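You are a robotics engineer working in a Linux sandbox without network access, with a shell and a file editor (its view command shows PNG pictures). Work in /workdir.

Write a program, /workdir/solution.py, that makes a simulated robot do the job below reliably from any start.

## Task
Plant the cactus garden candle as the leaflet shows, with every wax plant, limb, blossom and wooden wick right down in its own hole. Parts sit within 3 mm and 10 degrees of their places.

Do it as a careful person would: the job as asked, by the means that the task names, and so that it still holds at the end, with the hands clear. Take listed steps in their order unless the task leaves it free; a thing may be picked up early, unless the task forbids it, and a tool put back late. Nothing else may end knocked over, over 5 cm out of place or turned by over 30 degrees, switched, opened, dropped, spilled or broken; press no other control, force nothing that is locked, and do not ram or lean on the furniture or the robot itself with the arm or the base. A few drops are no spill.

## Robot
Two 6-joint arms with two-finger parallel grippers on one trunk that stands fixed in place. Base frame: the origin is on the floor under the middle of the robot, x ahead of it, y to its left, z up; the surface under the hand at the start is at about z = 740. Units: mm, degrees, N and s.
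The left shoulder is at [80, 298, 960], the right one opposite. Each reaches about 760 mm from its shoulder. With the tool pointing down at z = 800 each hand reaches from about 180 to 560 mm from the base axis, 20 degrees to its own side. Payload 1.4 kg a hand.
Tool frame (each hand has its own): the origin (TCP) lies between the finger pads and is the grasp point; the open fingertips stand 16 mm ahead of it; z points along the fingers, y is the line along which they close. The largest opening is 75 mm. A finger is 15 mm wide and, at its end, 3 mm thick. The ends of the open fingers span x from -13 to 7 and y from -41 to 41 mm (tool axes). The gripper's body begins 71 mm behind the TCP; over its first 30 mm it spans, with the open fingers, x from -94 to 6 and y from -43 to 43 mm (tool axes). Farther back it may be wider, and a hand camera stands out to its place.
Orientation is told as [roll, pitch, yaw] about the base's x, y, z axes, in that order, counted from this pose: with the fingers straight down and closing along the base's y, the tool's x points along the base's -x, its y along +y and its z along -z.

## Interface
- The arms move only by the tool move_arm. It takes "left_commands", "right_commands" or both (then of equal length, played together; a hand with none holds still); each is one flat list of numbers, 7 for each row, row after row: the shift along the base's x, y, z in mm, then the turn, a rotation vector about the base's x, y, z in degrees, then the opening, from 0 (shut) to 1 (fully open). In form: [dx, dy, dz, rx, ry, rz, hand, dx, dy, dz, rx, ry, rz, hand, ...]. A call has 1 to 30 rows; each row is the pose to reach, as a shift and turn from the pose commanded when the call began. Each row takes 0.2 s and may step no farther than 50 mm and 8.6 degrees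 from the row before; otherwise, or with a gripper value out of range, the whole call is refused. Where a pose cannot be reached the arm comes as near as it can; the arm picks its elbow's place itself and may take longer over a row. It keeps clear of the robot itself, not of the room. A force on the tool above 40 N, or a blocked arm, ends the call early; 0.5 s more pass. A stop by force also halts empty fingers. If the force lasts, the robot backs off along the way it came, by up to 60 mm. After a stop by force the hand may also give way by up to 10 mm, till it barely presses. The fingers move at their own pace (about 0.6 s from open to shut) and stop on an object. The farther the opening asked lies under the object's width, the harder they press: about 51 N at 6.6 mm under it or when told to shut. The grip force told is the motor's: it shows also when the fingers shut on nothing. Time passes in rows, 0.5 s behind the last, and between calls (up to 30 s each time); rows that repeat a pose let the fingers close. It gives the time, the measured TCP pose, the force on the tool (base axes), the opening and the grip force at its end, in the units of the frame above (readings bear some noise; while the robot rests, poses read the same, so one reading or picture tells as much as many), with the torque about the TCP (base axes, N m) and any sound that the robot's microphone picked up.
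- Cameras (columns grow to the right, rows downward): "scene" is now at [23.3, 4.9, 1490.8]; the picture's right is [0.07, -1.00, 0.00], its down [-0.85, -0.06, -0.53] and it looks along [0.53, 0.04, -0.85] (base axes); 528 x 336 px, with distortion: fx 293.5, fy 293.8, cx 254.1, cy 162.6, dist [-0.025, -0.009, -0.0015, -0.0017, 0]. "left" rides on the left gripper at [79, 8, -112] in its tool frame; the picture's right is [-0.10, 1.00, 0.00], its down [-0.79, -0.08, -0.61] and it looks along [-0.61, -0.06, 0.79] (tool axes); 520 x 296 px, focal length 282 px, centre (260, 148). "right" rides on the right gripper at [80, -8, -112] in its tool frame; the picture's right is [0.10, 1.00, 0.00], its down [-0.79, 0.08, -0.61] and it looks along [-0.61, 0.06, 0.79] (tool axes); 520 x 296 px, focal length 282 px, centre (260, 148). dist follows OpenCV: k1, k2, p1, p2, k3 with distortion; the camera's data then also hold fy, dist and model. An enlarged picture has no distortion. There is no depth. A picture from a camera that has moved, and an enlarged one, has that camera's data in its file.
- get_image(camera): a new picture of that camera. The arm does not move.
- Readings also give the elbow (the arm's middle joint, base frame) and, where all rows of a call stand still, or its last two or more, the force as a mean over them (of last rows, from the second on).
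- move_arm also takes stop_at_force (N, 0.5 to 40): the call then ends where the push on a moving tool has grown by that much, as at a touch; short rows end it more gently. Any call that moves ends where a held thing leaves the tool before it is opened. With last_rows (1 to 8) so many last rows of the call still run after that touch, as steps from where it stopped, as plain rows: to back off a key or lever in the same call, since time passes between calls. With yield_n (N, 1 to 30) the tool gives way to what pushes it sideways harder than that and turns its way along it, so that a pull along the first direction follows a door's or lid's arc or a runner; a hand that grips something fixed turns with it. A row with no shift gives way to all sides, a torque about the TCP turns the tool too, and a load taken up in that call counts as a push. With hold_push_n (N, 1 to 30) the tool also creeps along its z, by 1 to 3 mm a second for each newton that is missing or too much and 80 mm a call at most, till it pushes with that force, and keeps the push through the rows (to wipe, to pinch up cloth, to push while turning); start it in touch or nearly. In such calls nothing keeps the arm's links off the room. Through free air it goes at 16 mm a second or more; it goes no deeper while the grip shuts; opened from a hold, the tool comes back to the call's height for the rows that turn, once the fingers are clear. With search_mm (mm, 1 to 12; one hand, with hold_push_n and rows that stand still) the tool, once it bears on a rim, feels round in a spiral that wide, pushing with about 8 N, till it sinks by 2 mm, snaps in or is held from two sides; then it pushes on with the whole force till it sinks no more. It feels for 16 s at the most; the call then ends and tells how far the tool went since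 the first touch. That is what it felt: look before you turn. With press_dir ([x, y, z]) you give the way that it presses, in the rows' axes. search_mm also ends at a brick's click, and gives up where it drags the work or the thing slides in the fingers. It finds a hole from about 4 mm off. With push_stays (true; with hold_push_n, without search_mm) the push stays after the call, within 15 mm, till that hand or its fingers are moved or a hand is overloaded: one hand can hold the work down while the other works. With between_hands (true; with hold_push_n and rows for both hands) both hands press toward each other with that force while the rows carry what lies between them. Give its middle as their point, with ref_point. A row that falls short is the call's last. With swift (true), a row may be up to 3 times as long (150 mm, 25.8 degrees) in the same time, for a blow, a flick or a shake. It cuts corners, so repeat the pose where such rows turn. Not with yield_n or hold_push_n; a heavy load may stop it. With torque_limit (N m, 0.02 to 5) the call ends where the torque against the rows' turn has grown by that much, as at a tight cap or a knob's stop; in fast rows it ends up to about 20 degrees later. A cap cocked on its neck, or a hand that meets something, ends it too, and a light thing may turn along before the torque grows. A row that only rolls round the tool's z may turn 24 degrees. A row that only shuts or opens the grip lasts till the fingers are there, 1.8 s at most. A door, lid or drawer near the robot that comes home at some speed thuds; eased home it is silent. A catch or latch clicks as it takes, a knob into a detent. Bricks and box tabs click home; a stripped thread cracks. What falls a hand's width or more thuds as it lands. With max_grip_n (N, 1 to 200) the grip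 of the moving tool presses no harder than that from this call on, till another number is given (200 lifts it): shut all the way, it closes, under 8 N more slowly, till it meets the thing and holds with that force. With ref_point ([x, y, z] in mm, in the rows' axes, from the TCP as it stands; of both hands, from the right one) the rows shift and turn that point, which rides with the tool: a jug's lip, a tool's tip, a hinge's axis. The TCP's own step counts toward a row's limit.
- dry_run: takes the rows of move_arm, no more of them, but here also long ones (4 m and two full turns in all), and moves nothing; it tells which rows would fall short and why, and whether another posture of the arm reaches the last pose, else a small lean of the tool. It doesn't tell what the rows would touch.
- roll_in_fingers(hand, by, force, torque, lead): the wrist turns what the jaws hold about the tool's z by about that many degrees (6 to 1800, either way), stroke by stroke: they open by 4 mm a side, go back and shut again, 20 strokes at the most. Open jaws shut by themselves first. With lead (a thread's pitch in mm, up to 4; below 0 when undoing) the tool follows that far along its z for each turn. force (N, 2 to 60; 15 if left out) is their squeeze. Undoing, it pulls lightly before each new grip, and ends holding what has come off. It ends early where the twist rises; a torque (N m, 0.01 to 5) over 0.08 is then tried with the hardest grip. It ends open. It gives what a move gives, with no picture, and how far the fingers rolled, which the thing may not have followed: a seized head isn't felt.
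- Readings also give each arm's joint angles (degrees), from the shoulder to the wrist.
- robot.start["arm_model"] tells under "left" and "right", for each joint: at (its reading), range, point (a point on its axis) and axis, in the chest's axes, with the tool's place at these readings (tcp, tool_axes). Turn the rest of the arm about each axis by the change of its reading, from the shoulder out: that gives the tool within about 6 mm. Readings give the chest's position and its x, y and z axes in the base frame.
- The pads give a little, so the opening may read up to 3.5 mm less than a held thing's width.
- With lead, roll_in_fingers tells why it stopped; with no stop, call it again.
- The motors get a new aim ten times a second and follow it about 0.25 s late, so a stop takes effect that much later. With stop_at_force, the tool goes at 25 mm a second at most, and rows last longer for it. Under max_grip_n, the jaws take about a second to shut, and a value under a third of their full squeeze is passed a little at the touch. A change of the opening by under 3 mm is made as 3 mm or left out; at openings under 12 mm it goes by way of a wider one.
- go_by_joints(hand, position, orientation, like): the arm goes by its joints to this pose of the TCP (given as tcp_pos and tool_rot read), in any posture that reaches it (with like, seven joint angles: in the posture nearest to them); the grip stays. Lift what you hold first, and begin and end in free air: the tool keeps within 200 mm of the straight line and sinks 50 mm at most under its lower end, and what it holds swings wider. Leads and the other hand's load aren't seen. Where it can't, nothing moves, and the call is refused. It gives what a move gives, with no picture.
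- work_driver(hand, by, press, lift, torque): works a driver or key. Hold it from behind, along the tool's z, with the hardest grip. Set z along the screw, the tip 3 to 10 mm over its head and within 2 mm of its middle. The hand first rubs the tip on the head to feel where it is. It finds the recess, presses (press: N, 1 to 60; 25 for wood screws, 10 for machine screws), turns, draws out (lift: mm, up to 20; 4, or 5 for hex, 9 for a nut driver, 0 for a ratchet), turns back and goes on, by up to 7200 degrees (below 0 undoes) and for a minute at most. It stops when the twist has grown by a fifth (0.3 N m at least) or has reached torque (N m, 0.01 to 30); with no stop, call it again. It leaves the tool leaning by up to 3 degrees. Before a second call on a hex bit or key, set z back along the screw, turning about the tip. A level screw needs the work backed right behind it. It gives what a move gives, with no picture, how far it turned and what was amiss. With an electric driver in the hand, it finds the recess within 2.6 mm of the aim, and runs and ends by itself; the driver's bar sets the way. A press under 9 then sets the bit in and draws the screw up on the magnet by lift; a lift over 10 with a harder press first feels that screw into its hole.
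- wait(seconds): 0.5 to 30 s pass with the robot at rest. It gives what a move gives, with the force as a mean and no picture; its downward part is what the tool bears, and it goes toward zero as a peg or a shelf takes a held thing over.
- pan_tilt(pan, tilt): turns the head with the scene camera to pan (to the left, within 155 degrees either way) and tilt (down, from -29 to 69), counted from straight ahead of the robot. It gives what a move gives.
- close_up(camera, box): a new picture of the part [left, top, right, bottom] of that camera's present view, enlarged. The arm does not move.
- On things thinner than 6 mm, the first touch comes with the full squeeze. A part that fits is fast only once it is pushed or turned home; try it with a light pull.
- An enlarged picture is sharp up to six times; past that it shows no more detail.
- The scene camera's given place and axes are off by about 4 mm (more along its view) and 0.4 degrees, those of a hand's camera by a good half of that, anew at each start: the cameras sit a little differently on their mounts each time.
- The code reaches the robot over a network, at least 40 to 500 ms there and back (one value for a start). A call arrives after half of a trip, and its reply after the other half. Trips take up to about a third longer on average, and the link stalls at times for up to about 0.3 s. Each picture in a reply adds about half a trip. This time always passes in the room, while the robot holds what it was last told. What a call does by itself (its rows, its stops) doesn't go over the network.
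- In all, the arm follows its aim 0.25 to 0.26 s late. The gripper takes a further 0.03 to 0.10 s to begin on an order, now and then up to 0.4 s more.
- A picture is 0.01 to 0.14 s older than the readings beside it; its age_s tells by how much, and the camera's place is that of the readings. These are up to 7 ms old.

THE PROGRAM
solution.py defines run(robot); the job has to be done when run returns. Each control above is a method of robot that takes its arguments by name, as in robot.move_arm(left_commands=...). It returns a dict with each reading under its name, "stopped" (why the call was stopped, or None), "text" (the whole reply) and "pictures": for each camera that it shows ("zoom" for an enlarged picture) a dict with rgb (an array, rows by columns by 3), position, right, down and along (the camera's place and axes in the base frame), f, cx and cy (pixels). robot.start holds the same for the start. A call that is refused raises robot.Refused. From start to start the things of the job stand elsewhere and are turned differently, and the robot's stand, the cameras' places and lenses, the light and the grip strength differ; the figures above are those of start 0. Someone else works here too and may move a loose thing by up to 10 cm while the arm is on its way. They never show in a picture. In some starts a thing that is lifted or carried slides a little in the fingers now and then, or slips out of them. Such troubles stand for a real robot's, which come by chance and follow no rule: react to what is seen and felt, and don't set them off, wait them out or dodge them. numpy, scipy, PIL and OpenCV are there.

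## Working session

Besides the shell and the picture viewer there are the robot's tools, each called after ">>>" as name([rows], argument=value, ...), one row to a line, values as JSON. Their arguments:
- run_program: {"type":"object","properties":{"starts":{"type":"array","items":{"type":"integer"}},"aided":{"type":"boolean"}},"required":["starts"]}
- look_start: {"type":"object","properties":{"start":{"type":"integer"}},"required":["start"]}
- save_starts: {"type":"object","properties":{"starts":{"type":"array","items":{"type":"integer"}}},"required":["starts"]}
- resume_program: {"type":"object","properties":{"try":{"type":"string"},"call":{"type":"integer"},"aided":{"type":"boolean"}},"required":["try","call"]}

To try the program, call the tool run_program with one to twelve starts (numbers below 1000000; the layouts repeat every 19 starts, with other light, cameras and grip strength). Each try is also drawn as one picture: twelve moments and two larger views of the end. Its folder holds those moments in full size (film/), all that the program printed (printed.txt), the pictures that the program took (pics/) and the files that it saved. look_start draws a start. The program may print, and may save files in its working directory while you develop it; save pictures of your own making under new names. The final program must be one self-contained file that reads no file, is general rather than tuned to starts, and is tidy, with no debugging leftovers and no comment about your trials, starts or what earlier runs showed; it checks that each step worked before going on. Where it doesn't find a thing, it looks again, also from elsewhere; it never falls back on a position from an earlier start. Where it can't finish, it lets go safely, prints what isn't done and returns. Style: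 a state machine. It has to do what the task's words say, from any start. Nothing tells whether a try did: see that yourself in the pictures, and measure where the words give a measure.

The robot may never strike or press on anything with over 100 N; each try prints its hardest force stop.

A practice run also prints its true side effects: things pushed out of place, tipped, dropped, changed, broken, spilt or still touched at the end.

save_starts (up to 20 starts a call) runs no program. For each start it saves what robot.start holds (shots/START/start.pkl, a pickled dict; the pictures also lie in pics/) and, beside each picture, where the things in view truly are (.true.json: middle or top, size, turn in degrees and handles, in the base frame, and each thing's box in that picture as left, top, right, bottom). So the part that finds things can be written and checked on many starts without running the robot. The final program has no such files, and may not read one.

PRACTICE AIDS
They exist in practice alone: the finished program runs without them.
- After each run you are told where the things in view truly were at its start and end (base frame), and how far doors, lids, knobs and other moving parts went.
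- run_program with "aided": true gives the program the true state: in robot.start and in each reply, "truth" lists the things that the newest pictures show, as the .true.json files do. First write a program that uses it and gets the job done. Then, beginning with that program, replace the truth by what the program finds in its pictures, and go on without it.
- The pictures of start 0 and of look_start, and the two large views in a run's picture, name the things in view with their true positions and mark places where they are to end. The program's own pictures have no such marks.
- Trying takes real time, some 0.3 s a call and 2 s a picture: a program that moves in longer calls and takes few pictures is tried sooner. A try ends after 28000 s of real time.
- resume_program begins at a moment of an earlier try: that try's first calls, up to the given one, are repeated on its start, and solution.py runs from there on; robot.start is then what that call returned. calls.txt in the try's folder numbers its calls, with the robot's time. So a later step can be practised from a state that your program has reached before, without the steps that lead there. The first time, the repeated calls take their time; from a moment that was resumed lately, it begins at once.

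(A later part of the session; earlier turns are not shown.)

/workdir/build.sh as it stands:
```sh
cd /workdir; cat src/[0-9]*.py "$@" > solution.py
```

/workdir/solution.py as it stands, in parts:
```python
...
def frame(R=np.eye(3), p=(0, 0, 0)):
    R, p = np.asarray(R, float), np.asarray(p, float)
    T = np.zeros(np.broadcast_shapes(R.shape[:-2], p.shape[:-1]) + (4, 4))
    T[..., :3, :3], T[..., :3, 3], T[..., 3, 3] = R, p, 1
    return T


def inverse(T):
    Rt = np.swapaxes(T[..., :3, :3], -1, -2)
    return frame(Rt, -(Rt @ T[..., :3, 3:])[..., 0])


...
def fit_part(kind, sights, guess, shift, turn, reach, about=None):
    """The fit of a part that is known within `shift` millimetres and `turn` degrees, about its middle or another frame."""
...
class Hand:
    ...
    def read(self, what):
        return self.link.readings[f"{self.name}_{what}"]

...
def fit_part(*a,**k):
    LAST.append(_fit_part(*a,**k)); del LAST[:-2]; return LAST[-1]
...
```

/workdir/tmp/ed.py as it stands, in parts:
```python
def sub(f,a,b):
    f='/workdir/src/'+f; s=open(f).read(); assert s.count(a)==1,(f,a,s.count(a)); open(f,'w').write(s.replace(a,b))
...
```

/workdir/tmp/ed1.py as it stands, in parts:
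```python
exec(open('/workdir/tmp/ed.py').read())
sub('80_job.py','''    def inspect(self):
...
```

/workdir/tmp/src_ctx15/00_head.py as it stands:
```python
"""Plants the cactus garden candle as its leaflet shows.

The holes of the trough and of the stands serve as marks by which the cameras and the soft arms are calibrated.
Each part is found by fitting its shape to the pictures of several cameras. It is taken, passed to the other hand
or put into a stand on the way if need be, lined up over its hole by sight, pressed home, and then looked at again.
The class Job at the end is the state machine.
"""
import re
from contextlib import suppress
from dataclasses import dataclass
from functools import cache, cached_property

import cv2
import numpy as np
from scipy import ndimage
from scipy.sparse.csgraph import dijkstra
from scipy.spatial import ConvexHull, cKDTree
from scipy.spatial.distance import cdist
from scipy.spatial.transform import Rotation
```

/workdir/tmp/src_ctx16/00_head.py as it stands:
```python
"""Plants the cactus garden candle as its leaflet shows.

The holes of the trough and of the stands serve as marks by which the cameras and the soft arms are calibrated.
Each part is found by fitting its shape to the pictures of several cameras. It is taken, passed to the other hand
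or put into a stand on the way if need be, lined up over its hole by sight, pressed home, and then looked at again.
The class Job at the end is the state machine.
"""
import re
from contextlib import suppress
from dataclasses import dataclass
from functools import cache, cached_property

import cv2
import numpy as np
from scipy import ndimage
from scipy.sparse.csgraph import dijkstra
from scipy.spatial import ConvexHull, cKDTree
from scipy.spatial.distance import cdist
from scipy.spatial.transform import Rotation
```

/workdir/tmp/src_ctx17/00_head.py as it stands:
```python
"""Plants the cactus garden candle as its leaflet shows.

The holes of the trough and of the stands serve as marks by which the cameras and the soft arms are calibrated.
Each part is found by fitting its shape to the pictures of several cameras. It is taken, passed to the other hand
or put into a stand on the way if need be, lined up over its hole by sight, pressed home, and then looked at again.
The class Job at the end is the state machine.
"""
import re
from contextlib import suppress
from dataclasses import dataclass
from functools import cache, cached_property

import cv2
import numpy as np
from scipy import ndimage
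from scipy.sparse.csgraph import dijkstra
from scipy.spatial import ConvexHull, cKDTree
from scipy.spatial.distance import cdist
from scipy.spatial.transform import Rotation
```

```bash
cd /workdir && cat src/70_plan.py
```

```text
# ----------------------------------------------------------------- planning
BY_SEAT, BY_HANDOVER, DEAD_END = 3.5, 4.5, 30.0


def strain(q, margin):
    """The cost of postures that come near the ends of the joints."""
    bend = np.abs(q[..., 4])
    costs = (14 - margin).clip(0) / 5 + (8 - margin).clip(0) + (bend - 55).clip(0) / 15
    return np.where((margin > 3) & (bend < 78), costs, np.inf)


@dataclass(eq=False)
class Way:
    """How a part gets on from a grasp: into a hole, or at the joints `meeting` into a grasp of the other hand."""
    cost: float = np.inf
    hand: Hand = None
    grasp: np.ndarray = None
    width: float = 0.0
    target: np.ndarray = None
    meeting: np.ndarray = None
    next_grasp: np.ndarray = None
    next_width: float = 0.0


def cheapest(ways):
    return min(ways, key=lambda way: way.cost, default=Way())


class Planner:
    """Finds the cheapest way of one part to one of some poses, each of which has a cost of its own.

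    After failures the costs of the grasps are shuffled, so that other ones get their turn.
    """

    def __init__(self, room, part, goals, failures):
        self.room, self.part, self.goals = room, part, goals
        self.terrain, self.spins, grasps = room.terrain(part), spins_of(part.kind), grasps_of(part.kind)
        self.chance = np.random.default_rng(failures)
        self.grasps = grasps.dearer(min(1.5 * failures, 6) * self.chance.random(len(grasps)) ** 0.5)

    def access(self, hand, pose, grasps, more):
        """The cost of each grasp on the part at a pose, with the way in and out, and the part's best spin for it."""
        poses = pose @ self.spins
        tools, openings = poses @ grasps.tools[:, None], opened(grasps.widths, more)
        costs = strain(*hand.solve(tools))
        g, s = np.nonzero(np.isfinite(costs))
        for rows in np.array_split(np.arange(len(g)), len(g) // 1500 + 1):
            points, needs = gripper_points(hand.name, openings[g[rows]])
            costs[g[rows], s[rows]] += CRAMP[self.terrain.room(apply(tools[g[rows], s[rows]], points), needs)]
        costs += 0.004 * np.abs(hand.solve(tools)[0][..., 4:]).sum(-1)
        costs[np.argsort(np.argsort(costs, axis=1), axis=1) > 2] = np.inf
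        for distance, rise in ((STANDOFF, 0), (0, LIFT), (0, 0), (14, 0), (0, 12)):
            g, s = np.nonzero(np.isfinite(costs))
            q, margin = hand.solve(shifted(backed(tools[g, s], distance), rise * UP))
            tiers = hand.room(q, self.terrain, 0, (openings if distance else (grasps.widths - 2).clip(0))[g], [])
            costs[g, s] += 0.15 * (strain(q, margin) + CRAMP[tiers]) + 0.5 * (8 - margin).clip(0)
        return costs.min(1), poses[costs.argmin(1)]

    def placing(self, hand, grasps, targets):
        """The cost of putting the part down from each grasp, and the pose to put it in."""
        best, poses = np.full(len(grasps), np.inf), np.zeros((len(grasps), 4, 4))
        for target, extra in targets:
            costs, spun = self.access(hand, shifted(target, 1.5 * UP), grasps, LEAVING)
            better = costs + extra < best
            best[better], poses[better] = costs[better] + extra, shifted(spun[better], -1.5 * UP)
        return best, poses

    def picking(self, hand, pose, grasps):
        """The grasps that can take the part from a pose, turned as they have to be."""
        costs, spun = self.access(hand, pose, grasps, TAKING)
        return Grasps(inverse(pose) @ spun @ grasps.tools, grasps.widths, grasps.costs).dearer(costs)

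    def odd_picking(self, hand):
        """Frames, widths and costs of the best odd grasps that can take the part, if need be brushing the ground.

        They are sought first among all turns of the tool, and then near the best ones found.
        """
        kind, pose, chance, found = self.part.kind, self.part.pose, self.chance, []
        for attempt in range(10):
            if attempt > 6 and found:
                R = np.array([tool[:3, :3] for tool, _, _ in found])[chance.integers(len(found), size=12000)]
                R = R @ twist(chance.normal(0, 4, (len(R), 6)))[:, :3, :3]
            else:
                R = pose[:3, :3].T @ tool_turn(*chance.uniform((-90, 0, -130), (90, 75, 130), (60000, 3)).T)
            grasps = odd_grasps(kind, R, chance)
            grasps = grasps.dearer(strain(*hand.solve(pose @ grasps.tools)))
            for distance, give in ((0, 4), (0, 2), (0, 0), (14, 2), (STANDOFF, 0)):
                q, margin = hand.solve(shifted(backed(pose @ grasps.tools, distance), give * UP))
                tiers = np.concatenate([hand.room(q[rows], self.terrain, 0, opened(grasps.widths[rows], TAKING), [])
                                        for rows in np.array_split(np.arange(len(q)), len(q) // 1000 + 1)])
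                cramp = CRAMP[tiers].clip(0, np.inf if distance or give == 4 else 4)
                grasps = grasps.dearer(np.where(margin > 0, cramp * (0.3 if distance else 1), np.inf))
            grasps = fitting(kind, grasps)
            found = sorted([*found, *zip(grasps.tools, grasps.widths, grasps.costs)], key=lambda entry: entry[2])[:300]
        return found

    def finishing(self, hand, targets):
        return self.grasps.dearer(self.placing(hand, self.grasps, targets)[0])

    def free_stands(self):
        return [seat for seat in SEATS[self.part.kind] if seat[2, 3] < WAX and self.room.fits(self.part, seat)]

    def stopovers(self):
        """Seats from which the part can be taken to its goal, with the cost of that."""
        last = {hand: self.finishing(hand, self.goals) for hand in self.room.hands}
        seats = [seat for seat in self.free_stands()
                 if self.part not in self.room.lying() or not same_place(self.part.kind, seat, self.part.pose, 6, 30)]
        seats.sort(key=lambda seat: max(apart(seat, self.room.link.base @ hand.root)[0] for hand in last))
        costs = [min(self.picking(hand, seat, grasps).costs.min(initial=np.inf) for hand, grasps in last.items())
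                 for seat in seats[:6]]
        return [(seat, cost + BY_SEAT) for seat, cost in zip(seats, costs) if cost < np.inf]

    def direct(self, hand, held, targets):
        costs, poses = self.placing(hand, held, targets)
        if not np.isfinite(costs).any():
            return Way()
        k = (costs + held.costs).argmin()
        return Way(costs[k] + held.costs[k], hand, held.tools[k], held.widths[k], poses[k])

    def pairs(self, giver, held, taken):
        """Pairs of grasps that leave each other room, cheapest first: their cost, their numbers, and the second one as spun."""
        chance = np.random.default_rng(0)
        i, j = (np.argsort(grasps.costs + chance.random(len(grasps)))[:600] for grasps in (held, taken))
        axes = self.spins[:, :3, :3] @ taken.tools[j, None, :3, 2:3]
        rank = np.empty((len(i), *axes.shape[:2]), np.float32)
        for row, k in zip(rank, i):
            cos = axes[..., 0] @ held.tools[k, :3, 2]
            row[:] = (held.costs[k] + taken.costs[j, None] + 3 * chance.random(cos.shape, np.float32)
                      + np.where(cos < 0.55, 2 * cos.clip(0), np.inf))
        count = min(6000, rank.size - 1)
        a, b, s = np.nonzero(rank < np.partition(rank, count, axis=None)[count] + 1e-4)
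        i, j, spun = i[a], j[b], self.spins[s] @ taken.tools[j[b]]
        tiers = np.full(len(i), TIERS)
        for one, two in ((0, TAKING), (TAKING, 0)):
            sides = [(giver.name, held.tools[i], held.widths[i] + one), (giver.other.name, spun, taken.widths[j] + two)]
            for (name, tools, openings), (other, frames, gap) in (sides, sides[::-1]):
                for rows in np.array_split(np.flatnonzero(tiers), 6):
                    points, needs = gripper_points(name, openings[rows])
                    X = apply(inverse(frames[rows]) @ tools[rows], points)
                    tiers[rows] = np.minimum(tiers[rows], room_from_gripper(X, np.maximum(needs, 2), other, gap[rows]))
        costs = held.costs[i] + taken.costs[j] + 1.3 * CRAMP[tiers]
        return [(costs[k], i[k], j[k], spun[k]) for k in np.argsort(costs) if tiers[k]]

    def postures(self, hand):
        """Joints and tool frames with which a hand can offer a part in front of the trough."""
        turns = tool_turn(*(grid.ravel() for grid in np.meshgrid(
            np.arange(-150, 151, 15), np.arange(5, 111, 13), np.arange(-180, 180, 20))))
        places = apply(self.room.link.base, [(x, y, z) for x, z in ((370, 910), (430, 850), (470, 900)) for y in (-70, 0, 70)])
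        tools = frame(turns[:, None], places).reshape(-1, 4, 4)
        q, margin = hand.solve(tools)
        costs = np.where(margin > 8, strain(q, margin) + fall_risk(tools[:, :3, 3]) / 25, np.inf)
        good = np.isfinite(costs)
        costs = costs[good] - 0.2 * np.minimum(hand.marks_in_view(tools[good] @ hand.mount), 3)
        return q[good], tools[good], costs

    def showing(self, hand):
        """Joints at which a hand holds the part in front of the trough, for the other cameras to look between the fingers."""
        q, tools, costs = self.postures(hand)
        ways = unit(self.room.head.wide.eye - tools[:, :3, 3])
        costs += 4 * np.abs((ways[:, None] @ tools[:, :3, 1:3])[:, 0]).sum(1) + 2 * self.chance.random(len(q))
        best = np.argsort(costs + np.linalg.norm((q - hand.aim) * LEVERS, axis=1) / 300)[:200]
        return q[best[hand.room(q[best], self.terrain, 5, body=[]).argmax()]]

    def meeting(self, giver, postures, grasp, width, next_grasp, next_width):
        """The cost and the giver's joints of the best posture for a handover."""
        q, tools, costs = postures
        taker, poses = giver.other, tools @ inverse(grasp)
        (at, margin), (before, spare) = (taker.solve(backed(poses @ next_grasp, distance)) for distance in (0, STANDOFF))
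        away, rest = giver.solve(backed(tools, STANDOFF))
        costs = costs + strain(at, margin - 4) + 0.3 * strain(before, spare - 2) + 0.3 * strain(away, rest)
        best = np.argsort(costs)[:min(120, np.isfinite(costs).sum())]
        for hand, joints, gap in ((giver, q, width), (taker, at, next_width),
                                  (taker, before, next_width), (giver, away, width)):
            best = best[hand.room(joints[best], self.terrain, 5, opened(gap, TAKING), []) > 1]
        best = best[self.terrain.room(apply(poses[best], PART_CLOUDS[self.part.kind].points), 5) > 2]
        costs[best] -= 0.3 * np.minimum(taker.marks_in_view(taker.cameras(before[best])), 3)
        for k in best[np.argsort(costs[best])][:8]:
            if all(hand.room(joints[k:k + 1], self.terrain, 5, gap, list(zip(LINKS, hand.other.frames(others[k]))))[0] > 1
                   for hand, joints, others, gap in ((taker, at, q, next_width), (giver, q, at, width))):
                return costs[k] + 1.5, q[k]
        return np.inf, None

    def handovers(self, giver, held, taken, count):
        """The cheapest ways to pass the part from some grasps of a hand to some of the other one."""
        if not len(held) or not len(taken):
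            return []
        ways, postures, tried = [], self.postures(giver), []
        for cost, i, j, spun in self.pairs(giver, held, taken):
            offset = inverse(held.tools[i]) @ spun
            key = np.r_[offset[:3, :3].ravel(), held.tools[i, 2, :3] * (count > 10)]
            if tried and np.linalg.norm(tried - key, axis=1).min() < 0.25:
                continue
            tried.append(key)
            more, q = self.meeting(giver, postures, held.tools[i], held.widths[i], spun, taken.widths[j])
            if q is not None:
                ways.append(Way(cost + more + BY_HANDOVER, giver, held.tools[i], held.widths[i],
                                meeting=q, next_grasp=spun, next_width=taken.widths[j]))
            if len(ways) == count or len(tried) == 150:
                break
        return ways

    def best(self, sources):
        """The cheapest way from some grasps of each hand, trying the roundabout ones only if they can pay."""
        sources = {hand: held for hand, held in sources.items() if len(held)}
        least = min((held.costs.min() for held in sources.values()), default=np.inf)
        way, targets = cheapest(self.direct(hand, held, self.goals) for hand, held in sources.items()), self.goals
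        if way.cost > least + BY_SEAT + 2:
            targets = self.goals + self.stopovers()
            way = cheapest([way] + [self.direct(hand, held, targets[len(self.goals):]) for hand, held in sources.items()])
        if way.cost > least + BY_HANDOVER + 4:
            way = cheapest([way] + [found for hand, held in sources.items()
                                    for found in self.handovers(hand, held, self.finishing(hand.other, targets), 6)])
        if way.cost > least + 2 * BY_HANDOVER + 6:
            for hand, held in sources.items():
                back = self.handovers(hand.other, self.grasps, self.finishing(hand, targets), 40)
                between = Grasps([w.grasp for w in back], [w.width for w in back], [w.cost for w in back])
                way = cheapest([way] + self.handovers(hand, held, between, 6))
        return way

    def from_rest(self):
        return self.best({hand: self.picking(hand, self.part.pose, self.grasps) for hand in self.room.hands})

    def from_hand(self, hand, planned):
        """The way on from the grasp as it is seen, or else as it was planned, if that is much the same."""
        near = same_place(self.part.kind, hand.hold, inverse(planned), 4, 8)
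        grasps = Grasps([inverse(hand.hold), planned], [hand.width] * 2, [0, 3 if near else np.inf])
        return self.best({hand: grasps.dearer(0)})

    def to_stand(self, hand):
        """The way to put a held part back into a free stand."""
        return self.direct(hand, Grasps([inverse(hand.hold)], [hand.width], [0]), [(seat, 0) for seat in self.free_stands()])

    def rescue(self):
        """A way to take a part that has no usual way, by one of the surest odd grasps."""
        found = {hand: self.odd_picking(hand) for hand in self.room.hands}
        least = min((grasps[0][2] for grasps in found.values() if grasps), default=0) + 2.5
        sources = {hand: Grasps(*zip(*[entry for entry in grasps if entry[2] < least]))
                   for hand, grasps in found.items() if grasps and grasps[0][2] < least}
        takings = [Way(held.costs[0] + DEAD_END, hand, held.tools[0], held.widths[0]) for hand, held in sources.items()]
        return cheapest(takings + [self.best(sources)])

    def laying(self, hand):
        """The way to lay a held part down on a free spot in front of the trough, as low as it will lie."""
        R = tool_turn(*(grid.ravel() for grid in np.meshgrid(
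            np.arange(-60, 61, 15), np.arange(0, 81, 10), np.arange(-110, 111, 20))))
        load = apply(hand.hold, PART_CLOUDS[self.part.kind].points) @ R.transpose(0, 2, 1)
        middles, gap = R @ apply(hand.hold, MIDDLES[self.part.kind]), opened(hand.width, LEAVING)
        lowest = np.minimum(load[..., 2].min(1), (R[:, 2] @ gripper_points(hand.name, gap)[0].T).min(1) - 4)
        heights = middles[:, 2] - lowest
        ways = []
        for spot in [(x, y, BOARD) for x in (-150, -115) for y in range(-150, 151, 50)]:
            tools = frame(R, spot - np.c_[middles[:, :2], lowest])
            crowded = ground_at(spot + 15 * np.mgrid[-3:4, -3:4, :1].reshape(3, -1).T, self.terrain.heights) > BOARD
            costs = strain(*hand.solve(tools)) + heights / 3 + crowded.sum() + (lowest < load[..., 2].min(1) - 3) * 3
            best = np.argsort(costs)[:60]
            for way in (6 * UP, LIFT * UP, -STANDOFF * R[best, :, 2]):
                q, margin = hand.solve(shifted(tools[best], way))
                costs[best] += 0.3 * strain(q, margin) + CRAMP[hand.room(q, self.terrain, 0, gap, [])]
            k = best[costs[best].argmin()]
            ways.append(Way(costs[k], hand, target=tools[k] @ hand.hold))
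        return cheapest(ways)
```

```bash
cd /workdir && export OMP_NUM_THREADS=1 && sh build.sh && python tmp/unused.py; cp solution.py tmp/final_v3.py; wc solution.py; sed -n 1772p solution.py; python -c "import ast,sys; ast.parse(open('solution.py').read())"
```

```text
unused top run
undefined []
2669 lines; long: [(1774, 131)]
[(1262, '"""Joints for true tool frames, and the degrees that they keep from their ends, both as read and in truth."""'), (2374, 'print(f"{self.part or \'Getting ready\'}: {trouble}")'), (2379, 'print(f"Not done: the {goal.name} is not planted.")'), (2520, 'print(f"{self.part}: planted")')]
  2668  17385 140199 solution.py
        sights = [self.sight(view, part, part.middle()) for view in views]
```

View /workdir/runs/073_start176/film.png

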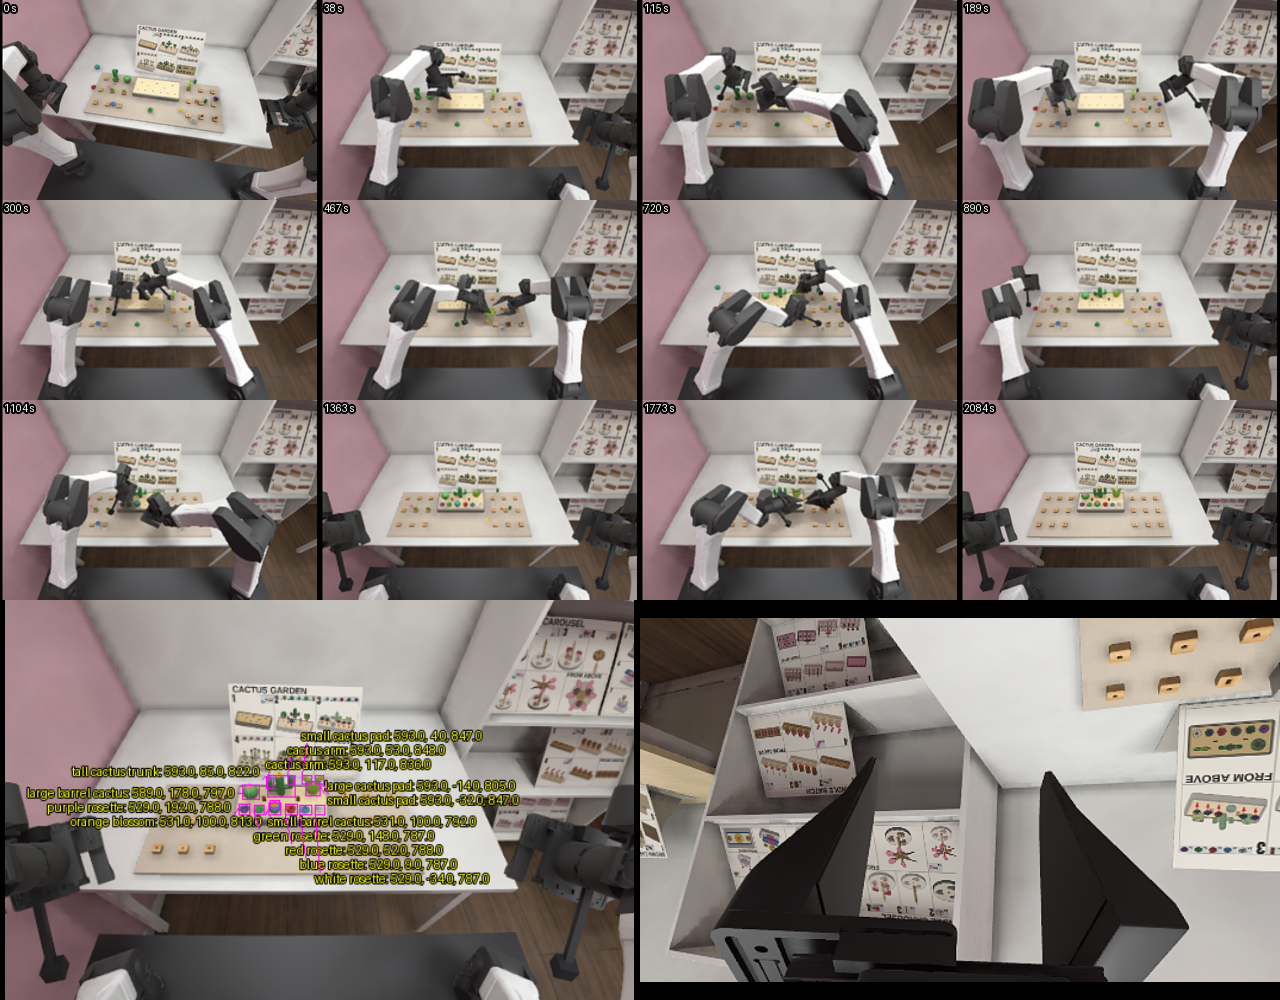

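```bash
cd /workdir && sed -n 1765,1790p solution.py; grep -n "" src/00_head.py src/20_board.py
```

```text
        for hand in self.hands:
            if hand.part is part:
                hand.hold = inverse(hand.tool()) @ fit.pose
        return True

    def turn_to_suit(self, part, views, about):
        """Gives a part that may have turned far about a frame's axes the pose that suits the views best."""
        sights = [self.sight(view, part, part.middle()) for view in views]
        turns = np.concatenate([axis_turn(1, np.arange(-105, 106, 35))] + [axis_turn(k, np.array([-35, 35])) for k in (0, 2)])
        fits = [fit_part(part.kind, sights, start, 3, 12, 8, about) for start in about @ frame(turns) @ inverse(about) @ part.pose]
        part.pose = fits[np.argmax([fit.merit - 0.03 * np.linalg.norm(rotvec(R)) for fit, R in zip(fits, turns)])].pose

    def sits(self, part, seat):
        """Whether a part is seen to sit in a seat. If not, its place is in doubt."""
        for movers in ([], self.hands):
            part.pose = seat
            views = self.observe(part.points(), part, movers, 30)
            seen = self.refit(part, views, np.array([0.4, 0.4, 2]), 2, 4, frame(p=seat[:3, 3]), loose=False)
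            part.pose, part.doubtful = seat, not (seen and same_place(part.kind, part.pose, seat, 2.5, 8))
            if not part.doubtful:
                break
        return not part.doubtful

    def missing(self, colour=None):
        return [part for part in self.parts if part.pose is None and colour in (None, part.colour)]

src/00_head.py:1:"""Plants the cactus garden candle as its leaflet shows.
src/00_head.py:2:
src/00_head.py:3:The holes of the trough and of the stands serve as marks by which the cameras and the soft arms are calibrated.
src/00_head.py:4:Each part is found by fitting its shape to the pictures of several cameras. It is taken, passed to the other hand
src/00_head.py:5:or put into a stand on the way if need be, lined up over its hole by sight, pressed home, and then looked at again.
src/00_head.py:6:The class Job at the end is the state machine.
src/00_head.py:7:"""
src/00_head.py:8:import re
src/00_head.py:9:from contextlib import suppress
src/00_head.py:10:from dataclasses import dataclass
src/00_head.py:11:from functools import cache, cached_property
src/00_head.py:12:
src/00_head.py:13:import cv2
src/00_head.py:14:import numpy as np
src/00_head.py:15:from scipy import ndimage
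src/00_head.py:16:from scipy.sparse.csgraph import dijkstra
src/00_head.py:17:from scipy.spatial import ConvexHull, cKDTree
src/00_head.py:18:from scipy.spatial.distance import cdist
src/00_head.py:19:from scipy.spatial.transform import Rotation
src/00_head.py:20:
src/00_head.py:21:
src/20_board.py:1:
src/20_board.py:2:
src/20_board.py:3:# --------------------------------------------------------------- the board
src/20_board.py:4:# Places are told in the board's frame: x and y from the middle of the trough,
src/20_board.py:5:# x toward the leaflet, and z from the floor.
src/20_board.py:6:TABLE, BOARD, STAND_TOP, WAX, RIM = 740.0, 749.0, 763.0, 783.0, 785.0
src/20_board.py:7:CHAMFER = 0.8
src/20_board.py:8:ROUND, WIDE_SLOT, SHORT_SLOT, THIN_SLOT = (5.6, 5.6), (5.0, 12.0), (4.0, 8.0), (2.6, 12.6)
src/20_board.py:9:TROUGH_HOLES = {
src/20_board.py:10:    "large barrel": (26, 98, ROUND), "trunk": (30, 5, WIDE_SLOT), "large pad": (30, -94, WIDE_SLOT),
src/20_board.py:11:    "left wick": (2, 55, THIN_SLOT), "right wick": (2, -48, THIN_SLOT),
src/20_board.py:12:    "purple rosette": (-34, 112, ROUND), "green rosette": (-34, 68, ROUND), "small barrel": (-32, 20, ROUND),
src/20_board.py:13:    "red rosette": (-34, -28, ROUND), "blue rosette": (-34, -71, ROUND), "white rosette": (-34, -114, ROUND)}
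src/20_board.py:14:STANDS = np.array([(x, side * y, STAND_TOP) for x in (40, -55, -150) for y in (200, 275, 350) for side in (1, -1)])
src/20_board.py:15:SLOTTED_STANDS = {(40, 275): (WIDE_SLOT, 0), (40, -200): (WIDE_SLOT, 0), (-55, 200): (SHORT_SLOT, -90),
src/20_board.py:16:                  (-55, 275): (SHORT_SLOT, -90), (-150, -275): (THIN_SLOT, -90), (-150, -350): (THIN_SLOT, -90)}
src/20_board.py:17:ROUND_STANDS = np.array([stand for stand in STANDS if tuple(stand[:2]) not in SLOTTED_STANDS])
src/20_board.py:18:MARKS = np.vstack([[(x, y, WAX) for x, y, _ in TROUGH_HOLES.values()], ROUND_STANDS])
src/20_board.py:19:MARK_SIZES = np.array([size for _, _, size in TROUGH_HOLES.values()] + [ROUND] * len(ROUND_STANDS))
src/20_board.py:20:HOLES = ([((x, y, WAX), size, -90) for x, y, size in TROUGH_HOLES.values()]
src/20_board.py:21:         + [(stand, *SLOTTED_STANDS.get(tuple(stand[:2]), (ROUND, 0))) for stand in STANDS])
```

```bash
cd /workdir && cat src/60_room.py
```

```text
# ----------------------------------------------------------------- the room
KIT = [("large barrel", "green"), ("trunk", "green"), ("large pad", "lime"), ("small barrel", "teal"),
       ("wick", "brown"), ("wick", "brown"), ("leafy rosette", "purple"), ("plump rosette", "green"),
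       ("rose", "red"), ("plump rosette", "blue"), ("pale rosette", "white"), ("blossom", "pink"),
       ("blossom", "yellow"), ("blossom", "orange"), ("arm", "green"), ("arm", "green"),
       ("small pad", "lime"), ("small pad", "lime")]
PARKING = {name: np.array([25.0 * side, -45, 120, 70, 0, 0]) for name, side in SIDE.items()}
PEDESTAL = [block((-300, 158), (-480, 480), (0, 895)), block((-300, 80), (-90, 90), (0, 1600))]
LOOSE_HEIGHT = block((-280, 260), (-WALLS, WALLS), (TABLE, 850))
TABLE_TILES = [(x, y) for x in (-150, 110) for y in (465, 155, -155, -465)]


class Part:
    def __init__(self, kind, colour):
        self.kind, self.colour = kind, colour
        self.pose, self.merit, self.views, self.doubtful = None, 0.0, [], False

    def __str__(self):
        return f"{self.colour} {self.kind}"

    def body(self):
        return [(solid, self.pose) for solid in SOLIDS[self.kind]]

    def points(self):
        return apply(self.pose, PART_CLOUDS[self.kind].points)

    def middle(self):
        return apply(self.pose, MIDDLES[self.kind])


class Room:
    """The robot, the parts, and the ways to see where they are."""

    def __init__(self, robot):
        self.link = Link(robot)
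        self.head = Head(self.link)
        self.hands = left, right = [Hand(self.link, name) for name in SIDE]
        left.other, right.other = right, left
        self.parts = [Part(*entry) for entry in KIT]
        self.leaflet, self.sockets, self.followed, self.wary, self.terrains = [], [], [], True, {}

    def lying(self):
        """The parts that have a known place and are in no hand."""
        return [part for part in self.parts if part.pose is not None and all(hand.part is not part for hand in self.hands)]

    def robot(self):
        return [piece for hand in self.hands for piece in hand.body()]

    def terrain(self, without=None):
        """All that is in the way. While the robot is wary, parts may stand anywhere."""
        parts = [part for part in self.lying() if part is not without]
        body = self.leaflet + [(solid, self.link.base) for solid in PEDESTAL] + [(LOOSE_HEIGHT, np.eye(4))] * self.wary
        key = (len(body), *(part.pose.tobytes() for part in parts))
        if key not in self.terrains:
            heights = raise_ground(GROUND, [piece for part in parts for piece in part.body()])
            self.terrains = dict(list(self.terrains.items())[-1:]) | {key: Terrain(heights, body)}
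        return self.terrains[key]

    def go(self, hand, q):
        """Moves an arm clear of all else; the other arm makes way if it has to."""
        for makes_way in (not hand.aloof(q[None])[0], True):
            if makes_way and not hand.other.part:
                hand.other.reach(PARKING[hand.other.name], self.terrain())
            if hand.reach(q, self.terrain()):
                return
        raise Trouble(f"the {hand.name} arm has no clear way")

    def park(self):
        for hand in sorted(self.hands, key=lambda hand: -hand.tool()[2, 3]):
            self.go(hand, PARKING[hand.name])
            hand.grip(FULL_OPENING)

    def find_board(self):
        """Finds the board and the leaflet with the scene camera."""
        for pan, tilt, zoom in ((0, 52, 2.6), (0, 52, 2.0), (4, 48, 2.3), (-4, 56, 3.0)):
            self.link.base = np.eye(4)
            self.head.turn(pan, tilt)
            view = self.head.look(np.array([560, -20, WAX]), zoom)
            spots = view.ground(dark_spots(view.rgb, 11)[:, :2], WAX)
            count, board = lay_holes(MARKS[:len(TROUGH_HOLES)], ((5, 10), (0, 2), (6, 9)), spots, 0.05)
            if count < 7:
                continue
            self.link.base = inverse(board)
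            views = [self.head.look(np.array([-50, y, STAND_TOP]), 4, learn=True) for y in (0, -260, 260)]
            self.head.wide.cast = colour_cast(views)
            leaflet = find_leaflet(self.head.look(np.array([200, 0, 860]), 2.2))
            if leaflet is not None:
                self.leaflet = [(solid, leaflet) for solid in LEAFLET]
                return
        raise Trouble("the trough and its leaflet are not in sight")

    def calibrate(self, hand):
        """Shows the holes to a hand's camera from postures that differ as much as can be."""
        side, terrain = SIDE[hand.name], self.terrain()
        q, cameras = map(np.concatenate, zip(*(hand.lookouts(np.array([-30, side * y, WAX]), (230, 300))
                                               for y in (0, 120, 240))))
        marks = hand.marks_in_view(cameras)
        good = np.flatnonzero((marks > 6) & (hand.frames(q)[-1][:, 2, 3] > 885))
        good = good[hand.room(q[good], terrain, least=5) == TIERS]
        q, cameras, marks = q[good], cameras[good], marks[good]
        steepest = (marks - 25 * cameras[:, 2, 2] - np.abs(q[:, 4:]).sum(1) / 10).argmax()
        chosen, fingers = [steepest], []
        for _ in range(9):
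            chosen.append((cdist(q * [2, 1, 1, 1, 1, 0.6], q[chosen] * [2, 1, 1, 1, 1, 0.6]).min(1) + marks).argmax())
        while chosen:
            if not hand.reach(q[chosen.pop(0)], terrain):
                continue
            chosen.sort(key=lambda k: np.abs(q[k] - hand.aim).max())
            hand.look()
            if len(fingers) < 4:
                fingers.append(hand.zoom(hand.tool()[:3, 3], 32))
                if len(fingers) == 4:
                    hand.find_fingers(fingers)
        if len(hand.calibration.sightings) < 6:
            raise Trouble(f"the {hand.name} camera does not find the holes")
        hand.cast = colour_cast([sighting[1] for sighting in hand.calibration.sightings])

    def visible(self, points, eye, body, without=None):
        return 1 - hidden(points, eye, self.terrain(without).heights, body + self.leaflet).mean()

    def face(self, hand, points, eyes, slope, part):
        """Brings a free hand's camera to where it sees the points well, and otherwise than other eyes do."""
        X = points.mean(0)
        q, cameras = hand.lookouts(X, (210, 270, 350, 470))
        q, cameras = np.vstack([hand.aim, q]), np.concatenate([[hand.cameras(hand.aim)], cameras])
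        ways, distances = unit(cameras[:, :3, 3] - X), np.linalg.norm(cameras[:, :3, 3] - X, axis=1)
        slopes = np.degrees(np.arcsin(ways[:, 2])).clip(1)
        worth = (0.25 * np.minimum(hand.marks_in_view(cameras), 4) - (np.log(slopes / slope) / 0.33) ** 2
                 - distances / 170 - np.linalg.norm((q - hand.aim) * LEVERS, axis=1) / 700)
        for eye in eyes:
            worth -= 4 * (ways @ unit(eye - X)) ** 4
        worth[0] += 0.7 if in_sight(cameras[0], X, 0.72) and distances[0] > 190 else -100
        other, found = hand.other.body() + (part.body()[1:] if part else []), []
        for batch in np.array_split(np.argsort(-worth)[:1500], 15):
            for k in batch[(hand.room(q[batch], self.terrain(), least=5) >= 3) & hand.aloof(q[batch])][:25]:
                own = gripper(hand.name, cameras[k] @ inverse(hand.mount), hand.opening)[:6]
                found.append((worth[k] - 7 * (1 - self.visible(points, cameras[k, :3, 3], own + other, part)), k))
            if found and max(found)[0] > worth[batch].min(initial=np.inf):
                break
        for _, k in sorted(found, reverse=True)[:4]:
            if hand.reach(q[k], self.terrain()):
                break

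    def observe(self, points, part=None, movers=(), slope=42, focus=None, before=()):
        """Enlarged views of some points from the cameras that see them.

        The movers first find new sides from which they see the points, or at least a focus among them.
        """
        points = points[::1 + len(points) // 40]
        X = points.mean(0)
        radius = np.linalg.norm(points - X, axis=1).max() + 16
        eyes = [hand.cameras(hand.aim)[:3, 3] for hand in self.hands if hand not in movers] + [view.eye for view in before]
        for hand in sorted(movers, key=lambda hand: -SIDE[hand.name] * X[1]):
            self.face(hand, points if focus is None else focus, eyes, slope, part)
            eyes.append(hand.cameras(hand.aim)[:3, 3])
        views = []
        for hand in movers if before else self.hands:
            if hand.wide is None and in_sight(hand.cameras(hand.aim), X, 0.95):
                hand.look()
            if (hand.wide and hand.wide.shows(X, 10)
                    and self.visible(points, hand.wide.eye, hand.in_view() + hand.other.body(), part) > 0.25):
                views.append(hand.zoom(X, radius))
        if all(view.hand for view in before) and self.visible(points, self.head.wide.eye, self.robot(), part) > 0.4:
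            views.append(self.head.look(X, 6))
        for view in views:
            view.robot = self.robot()
        return views

    def sight(self, view, part, X):
        """What a view tells of a part near X, apart from the robot and the other things."""
        colour, peg = part.colour, None
        inside, outside = segment(view, colour, view.scale(X), 0.4 if colour == "orange" else 0.15)
        dark = view.rgb.max(2) < min(0.5 * np.percentile(view.rgb.max(2), 97), 110)
        robot = silhouette(view, view.robot, 2) | silhouette(view, view.robot, 9) & dark
        leaflet = silhouette(view, self.leaflet, 3)
        others = [other for other in self.parts if other is not part and other.pose is not None]

        def covers(test, grow):
            return silhouette(view, [piece for other in others if test(other) for piece in other.body()], grow)

        def behind(other):
            return np.linalg.norm(other.middle() - view.eye) > np.linalg.norm(X - view.eye) + 8

        like, ahead = covers(lambda other: alike(colour, other.colour), 1.8), covers(lambda other: other.colour == "white", 1.8)
        if self.leaflet and (apply(inverse(self.leaflet[0][1]), np.array([X, view.eye]))[:, 2] * [-1, 1] > 0).all():
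            ahead |= leaflet
        if part.kind in BALLS:
            endways = part.pose is not None and abs(unit(view.eye - X) @ part.pose[:3, 2]) > 0.75
            inside = bridged(inside & ~like, (12 if endways else 2) * view.scale(X)) | inside
        sole = find_sole(view, X, part.pose) if colour == "white" else None
        if sole is not None:
            inside |= silhouette(view, [(SOLE, sole), (SOLIDS[part.kind][0], sole)])
            peg = view.project(apply(sole, PEG_MIDDLE))
        plain, outside = inside & ~like, outside & ~inside
        if colour == "white":
            plain &= ~robot
        elif part.pose is not None:
            off, twins = off_colour(view.chroma, colour) - view.nearest, covers(lambda other: other.colour == colour, 1.8)
            plain |= morph(inside & (off <= 0), cv2.MORPH_OPEN, 0.7 * view.scale(X)) & ~twins
            foreign = morph(off > np.where(like, 0.07, 0.3), cv2.MORPH_CLOSE, 0.7 * view.scale(X)) & (view.rgb.max(2) > 28)
            foreign &= ~silhouette(view, part.body()[:1], 3.5)
            outside |= foreign & covers(behind, 1) & ~covers(lambda other: not behind(other), 2) & ~twins & ~plain
        return Sight(view, plain & ~ahead, outside & ~robot & ~ahead, leaflet | morph(like, cv2.MORPH_DILATE, 2), peg)

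    def refit(self, part, views, shift, turn, reach=5, about=None, pegs=False, loose=True, least=0.04):
        """Fits a part near its known pose, and mends the places of the views and their hands by what the fit shows.

        A loose part may lie three times as far off as `shift` and `turn` tell, if the views clearly show that.
        It tells whether the evidence for the fit outweighs that against it by `least`.
        """
        if not views:
            return False
        sights = [self.sight(view, part, part.middle()) for view in views]
        faint = [part.colour == "white" and abs(unit(view.eye - part.middle()) @ part.pose[:3, 2]) < 0.4
                 and view.hand and view.hand.part is not part for view in views]
        for k, view in enumerate(views):
            if faint[k] and not all(faint):
                sights[k] = Sight(view, *np.zeros((2, *view.size[::-1]), bool))
            if sights[k].peg is None and (pegs or part.colour == "white"):
                sights[k].peg = find_peg(view, part.kind, part.pose)
        if part.colour == "white" and all(sight.peg is None for sight in sights):
            turn = turn / 2
        fit = fit_part(part.kind, sights, part.pose, shift, turn, reach, about)
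        if loose:
            far = fit_part(part.kind, sights, part.pose, 3 * shift, 3 * turn, reach, about)
            fit = far if far.merit > max(fit.merit + 0.04, 0.2) else fit
        if fit.agree < least + 2.5 * fit.clash + 0.5 * fit.spill:
            return False
        for view, miss, slack in zip(views, fit.shifts, fit.slacks):
            view.mend(miss, slack)
        part.pose = fit.pose
        for hand in self.hands:
            if hand.part is part:
                hand.hold = inverse(hand.tool()) @ fit.pose
        return True

    def turn_to_suit(self, part, views, about):
        """Gives a part that may have turned far about a frame's axes the pose that suits the views best."""
        sights = [self.sight(view, part, part.middle()) for view in views]
        turns = np.concatenate([axis_turn(1, np.arange(-105, 106, 35))] + [axis_turn(k, np.array([-35, 35])) for k in (0, 2)])
        fits = [fit_part(part.kind, sights, start, 3, 12, 8, about) for start in about @ frame(turns) @ inverse(about) @ part.pose]
        part.pose = fits[np.argmax([fit.merit - 0.03 * np.linalg.norm(rotvec(R)) for fit, R in zip(fits, turns)])].pose

    def sits(self, part, seat):
        """Whether a part is seen to sit in a seat. If not, its place is in doubt."""
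        for movers in ([], self.hands):
            part.pose = seat
            views = self.observe(part.points(), part, movers, 30)
            seen = self.refit(part, views, np.array([0.4, 0.4, 2]), 2, 4, frame(p=seat[:3, 3]), loose=False)
            part.pose, part.doubtful = seat, not (seen and same_place(part.kind, part.pose, seat, 2.5, 8))
            if not part.doubtful:
                break
        return not part.doubtful

    def missing(self, colour=None):
        return [part for part in self.parts if part.pose is None and colour in (None, part.colour)]

    def tiles(self, places, zoom):
        views, robot = [self.head.look(np.array([x, y, STAND_TOP]), zoom) for x, y in places], self.robot()
        for view in views:
            view.robot = robot
        return views

    def sweep(self, slope):
        """Wide views of the whole table from the hands' cameras."""
        views = []
        for y in (420, 220, 20, -20, -220, -420):
            hand = self.hands[y < 0]
            for x in (-160, 110):
                self.face(hand, np.array([x, y, WAX + 5]) + 30 * CROSS * [1, 1, 0], [], slope, None)
                hand.look()
                hand.wide.robot = self.robot()
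                views.append(hand.wide)
            if y in (20, -420):
                self.go(hand, PARKING[hand.name])
        return views

    def patches(self, view, colour):
        """The worth, place and radius of each patch of a colour on the table that no known thing accounts for."""
        scale = view.scale(view.ground(view.size / 2, STAND_TOP))
        known = [piece for part in self.parts if part.pose is not None for piece in part.body()]
        mask = segment(view, colour, scale, 0)[0] & ~silhouette(view, self.leaflet + view.robot + known, 3)
        if colour == "white":
            mask = bridged(mask & ~silhouette(view, [(solid, np.eye(4)) for solid in TROUGH_SIDES], 3), 9 * scale)
        mask = morph(mask, cv2.MORPH_OPEN, (7 if colour == "white" else 1.5) * scale)
        _, _, stats, centres = cv2.connectedComponentsWithStats(mask.astype(np.uint8))
        high, low = (view.ground(centres[1:], z + 12) for z in (WAX, BOARD))
        X = np.where(ground_at(high)[:, None] >= WAX, high, low)
        sizes = stats[1:] / view.scale(X)[:, None]
        areas, radii = sizes[:, 4] / view.scale(X), sizes[:, 2:4].max(1) / 2
        good = (areas > 30) & (radii < 110) & (np.abs(X[:, :2] - [-10, 0]) < [265, WALLS - 10]).all(1)
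        largest = max(SIZES[part.kind] for part in self.missing(colour)) / 2
        return list(zip(areas[good] / (radii[good] / largest).clip(1) ** 3, X[good], radii[good].clip(18)))

    def search(self, part, views, X, radius):
        """The best fit of a part within a radius of X, or None."""
        sights, near = [self.sight(view, part, X) for view in views], turned((-radius, radius), (radius, radius))
        blobs = [sight.inside & silhouette(sight.view, [(near, frame(p=X))]) & ~silhouette(sight.view, self.leaflet, 3)
                 for sight in sights]
        areas = np.array([blob.sum() / view.scale(X) ** 2 for blob, view in zip(blobs, views)])
        starts = [pose for k in np.argsort(-areas)[:2] if areas[k] > 0.02 * SIZES[part.kind] ** 2
                  for pose in guesses(part.kind, sights[k], blobs[k], X[2] - 30, 3 if SYMMETRY[part.kind] > 1 else 6)]
        seats = np.array([*SEATS[part.kind], *(seat for name, seat in self.sockets if name == str(part))])
        return search_part(part.kind, sights, starts, seats) if starts else None

    def identify(self, colour, X, radius, least=0.42):
        """Looks closely at a patch of colour and takes it for the missing part that suits it best, if one does."""
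        views, parts = [], {str(part): part for part in self.missing() if alike(part.colour, colour)}.values()
        for slope in (42, 65):
            views += self.observe(X + radius * CROSS * [1, 1, 0.4], None, self.hands, slope, before=views)
            fits = [(part, self.search(part, views, X, radius + 6)) for part in parts] if views else []
            fits = [(part, fit) for part, fit in fits if fit and fit.merit > (least if part.colour == colour else 0.7)]
            part, fit = max(fits, key=lambda entry: (entry[1].merit - 0.15) * SIZES[entry[0].kind], default=(None, None))
            if len(views) > 1 and (fit.merit > 0.7 if fit else len(views) > 2):
                break
        if fit and radius > SIZES[part.kind] / 2 + 12:
            return self.identify(colour, apply(fit.pose, MIDDLES[part.kind]), SIZES[part.kind] / 2, least)
        if fit:
            part.pose, part.merit, part.doubtful = fit.pose, fit.merit, False
            part.views = views if fit.merit < 0.75 else []
        return bool(fit)

    def pursue(self, colour, views, least):
        """Follows up the patches of a colour in some views until no part of that colour is missing.

        A patch counts the less the more often it has been followed up before.
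        """
        def visits(X, places):
            return sum(np.linalg.norm(X - place) < 20 for place in places)

        vain, before = [], [X for name, X in self.followed if name == colour]
        while self.missing(colour) and len(vain) < 4:
            leads = [patch for view in views for patch in self.patches(view, colour)]
            if colour == "brown":
                leads += [(2000, apply(seat, 10 * UP), 20) for seat in SEATS["wick"][2:] if self.vacant(seat[:3, 3])]
            leads = [(worth / 3 ** visits(X, before), X, radius) for worth, X, radius in leads if not visits(X, vain)]
            if not leads:
                return
            _, X, radius = max(leads, key=lambda lead: lead[0])
            self.followed.append((colour, X))
            if not self.identify(colour, X, radius, least):
                vain.append(X)

    def survey(self):
        """Finds the parts whose places are not known: with the scene camera first, then with the hands' cameras."""
        for part in [part for part in self.lying() if part.doubtful]:
            X, part.pose, self.wary = part.middle(), None, True
            self.identify(part.colour, X, SIZES[part.kind] / 2)
        sought = self.missing()
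        for slope, least in ((None, 0.42), (75, 0.35), (45, 0.22)):
            if self.missing():
                self.park()
                self.wary = True
                views = self.sweep(slope) if slope else self.tiles(TABLE_TILES, 3.6)
                for colour in ("green", "teal", "lime", "purple", "red", "blue", "pink", "yellow", "orange", "white", "brown"):
                    self.pursue(colour, views, least)
        self.wary = False
        for part in sorted(sought, key=lambda part: -part.merit):
            if part.pose is not None and part.views:
                fit = self.search(part, part.views, part.middle(), SIZES[part.kind] / 2)
                if fit and fit.merit > part.merit:
                    part.pose, part.merit = fit.pose, fit.merit
            part.views = []
        self.link.free = np.array([self.vacant(mark) for mark in MARKS])

    def vacant(self, hole):
        return all(np.linalg.norm(part.pose[:3, 3] - hole) > 6 for part in self.lying())

    def fits(self, part, seat):
        """Whether a part can be lowered into a seat without meeting another."""
        points = PART_CLOUDS[part.kind].points
        X = apply(shifted(seat, 3 * UP), points[points[:, 2] >= 0])
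        return self.terrain(part).room(X[None], np.array(0))[0] > 0

    def follow_board(self, views):
        """Takes in that the board has been pushed, if the scene camera shows the holes of the stands elsewhere."""
        spots = np.vstack([view.ground(dark_spots(view.rgb, 11)[:, :2], STAND_TOP - CHAMFER) for view in views])
        misses, pairs = cdist(spots, ROUND_STANDS), np.argwhere(ROUND_STANDS[:, 1, None] > ROUND_STANDS[:, 1] + 300)
        count, board = lay_holes(ROUND_STANDS, pairs, spots[misses.min(1) < 33], 0.006)
        pushed = np.linalg.norm(apply(board, ROUND_STANDS) - ROUND_STANDS, axis=1).max()
        if count < 4.5 + (misses < 3).any(0).sum() / 2 or pushed < 4:
            return False
        back = inverse(board)
        self.link.base, self.terrains = back @ self.link.base, {}
        self.leaflet = [(solid, back @ pose) for solid, pose in self.leaflet]
        for calibration in (camera.calibration for camera in (self.head, *self.hands)):
            calibration.sightings = [(reading, view, apply(back, X), seen) for reading, view, X, seen in calibration.sightings]
        for part in self.lying():
            part.doubtful |= ground_at(part.middle()) < WAX
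        return True

    def audit(self):
        """Doubts the places of the parts that the scene camera does not show there."""
        views = self.tiles([(-60, y) for y in (340, 0, -340)], 2.8)
        for view in [] if self.follow_board(views) else views:
            for part in self.lying():
                if part.colour not in ("white", "brown") and view.shows(part.middle(), 25):
                    core = morph(silhouette(view, part.body()), cv2.MORPH_ERODE, 2)
                    sight = self.sight(view, part, part.middle())
                    if (core & sight.outside).sum() > 0.45 * core.sum() and not hidden(part.middle()[None], view.eye)[0]:
                        part.doubtful = True
```

```bash
cd /workdir && export OMP_NUM_THREADS=1 && python - <<'E'
exec(open('/workdir/tmp/ed.py').read())
sub('60_room.py',"""        fits = [fit_part(part.kind, sights, start, 3, 12, 8, about) for start in about @ frame(turns) @ inverse(about) @ part.pose]
""","""        starts = about @ frame(turns) @ inverse(about) @ part.pose
        fits = [fit_part(part.kind, sights, start, 3, 12, 8, about) for start in starts]
""")
E
sh build.sh && python tmp/unused.py; cp solution.py tmp/final_v3.py; rm -rf tmp/src_ctx18; cp -r src tmp/src_ctx18; grep -n "open(\|pickle\|truth\|import os\|np.load\|imread\|imwrite" solution.py; df -h /workdir | tail -1
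```

```text
unused top run
undefined []
2670 lines; long: []
[(1262, '"""Joints for true tool frames, and the degrees that they keep from their ends, both as read and in truth."""'), (2375, 'print(f"{self.part or \'Getting ready\'}: {trouble}")'), (2380, 'print(f"Not done: the {goal.name} is not planted.")'), (2521, 'print(f"{self.part}: planted")')]
1262:        """Joints for true tool frames, and the degrees that they keep from their ends, both as read and in truth."""
/dev/vda        252G   28G   54G  34% /
```

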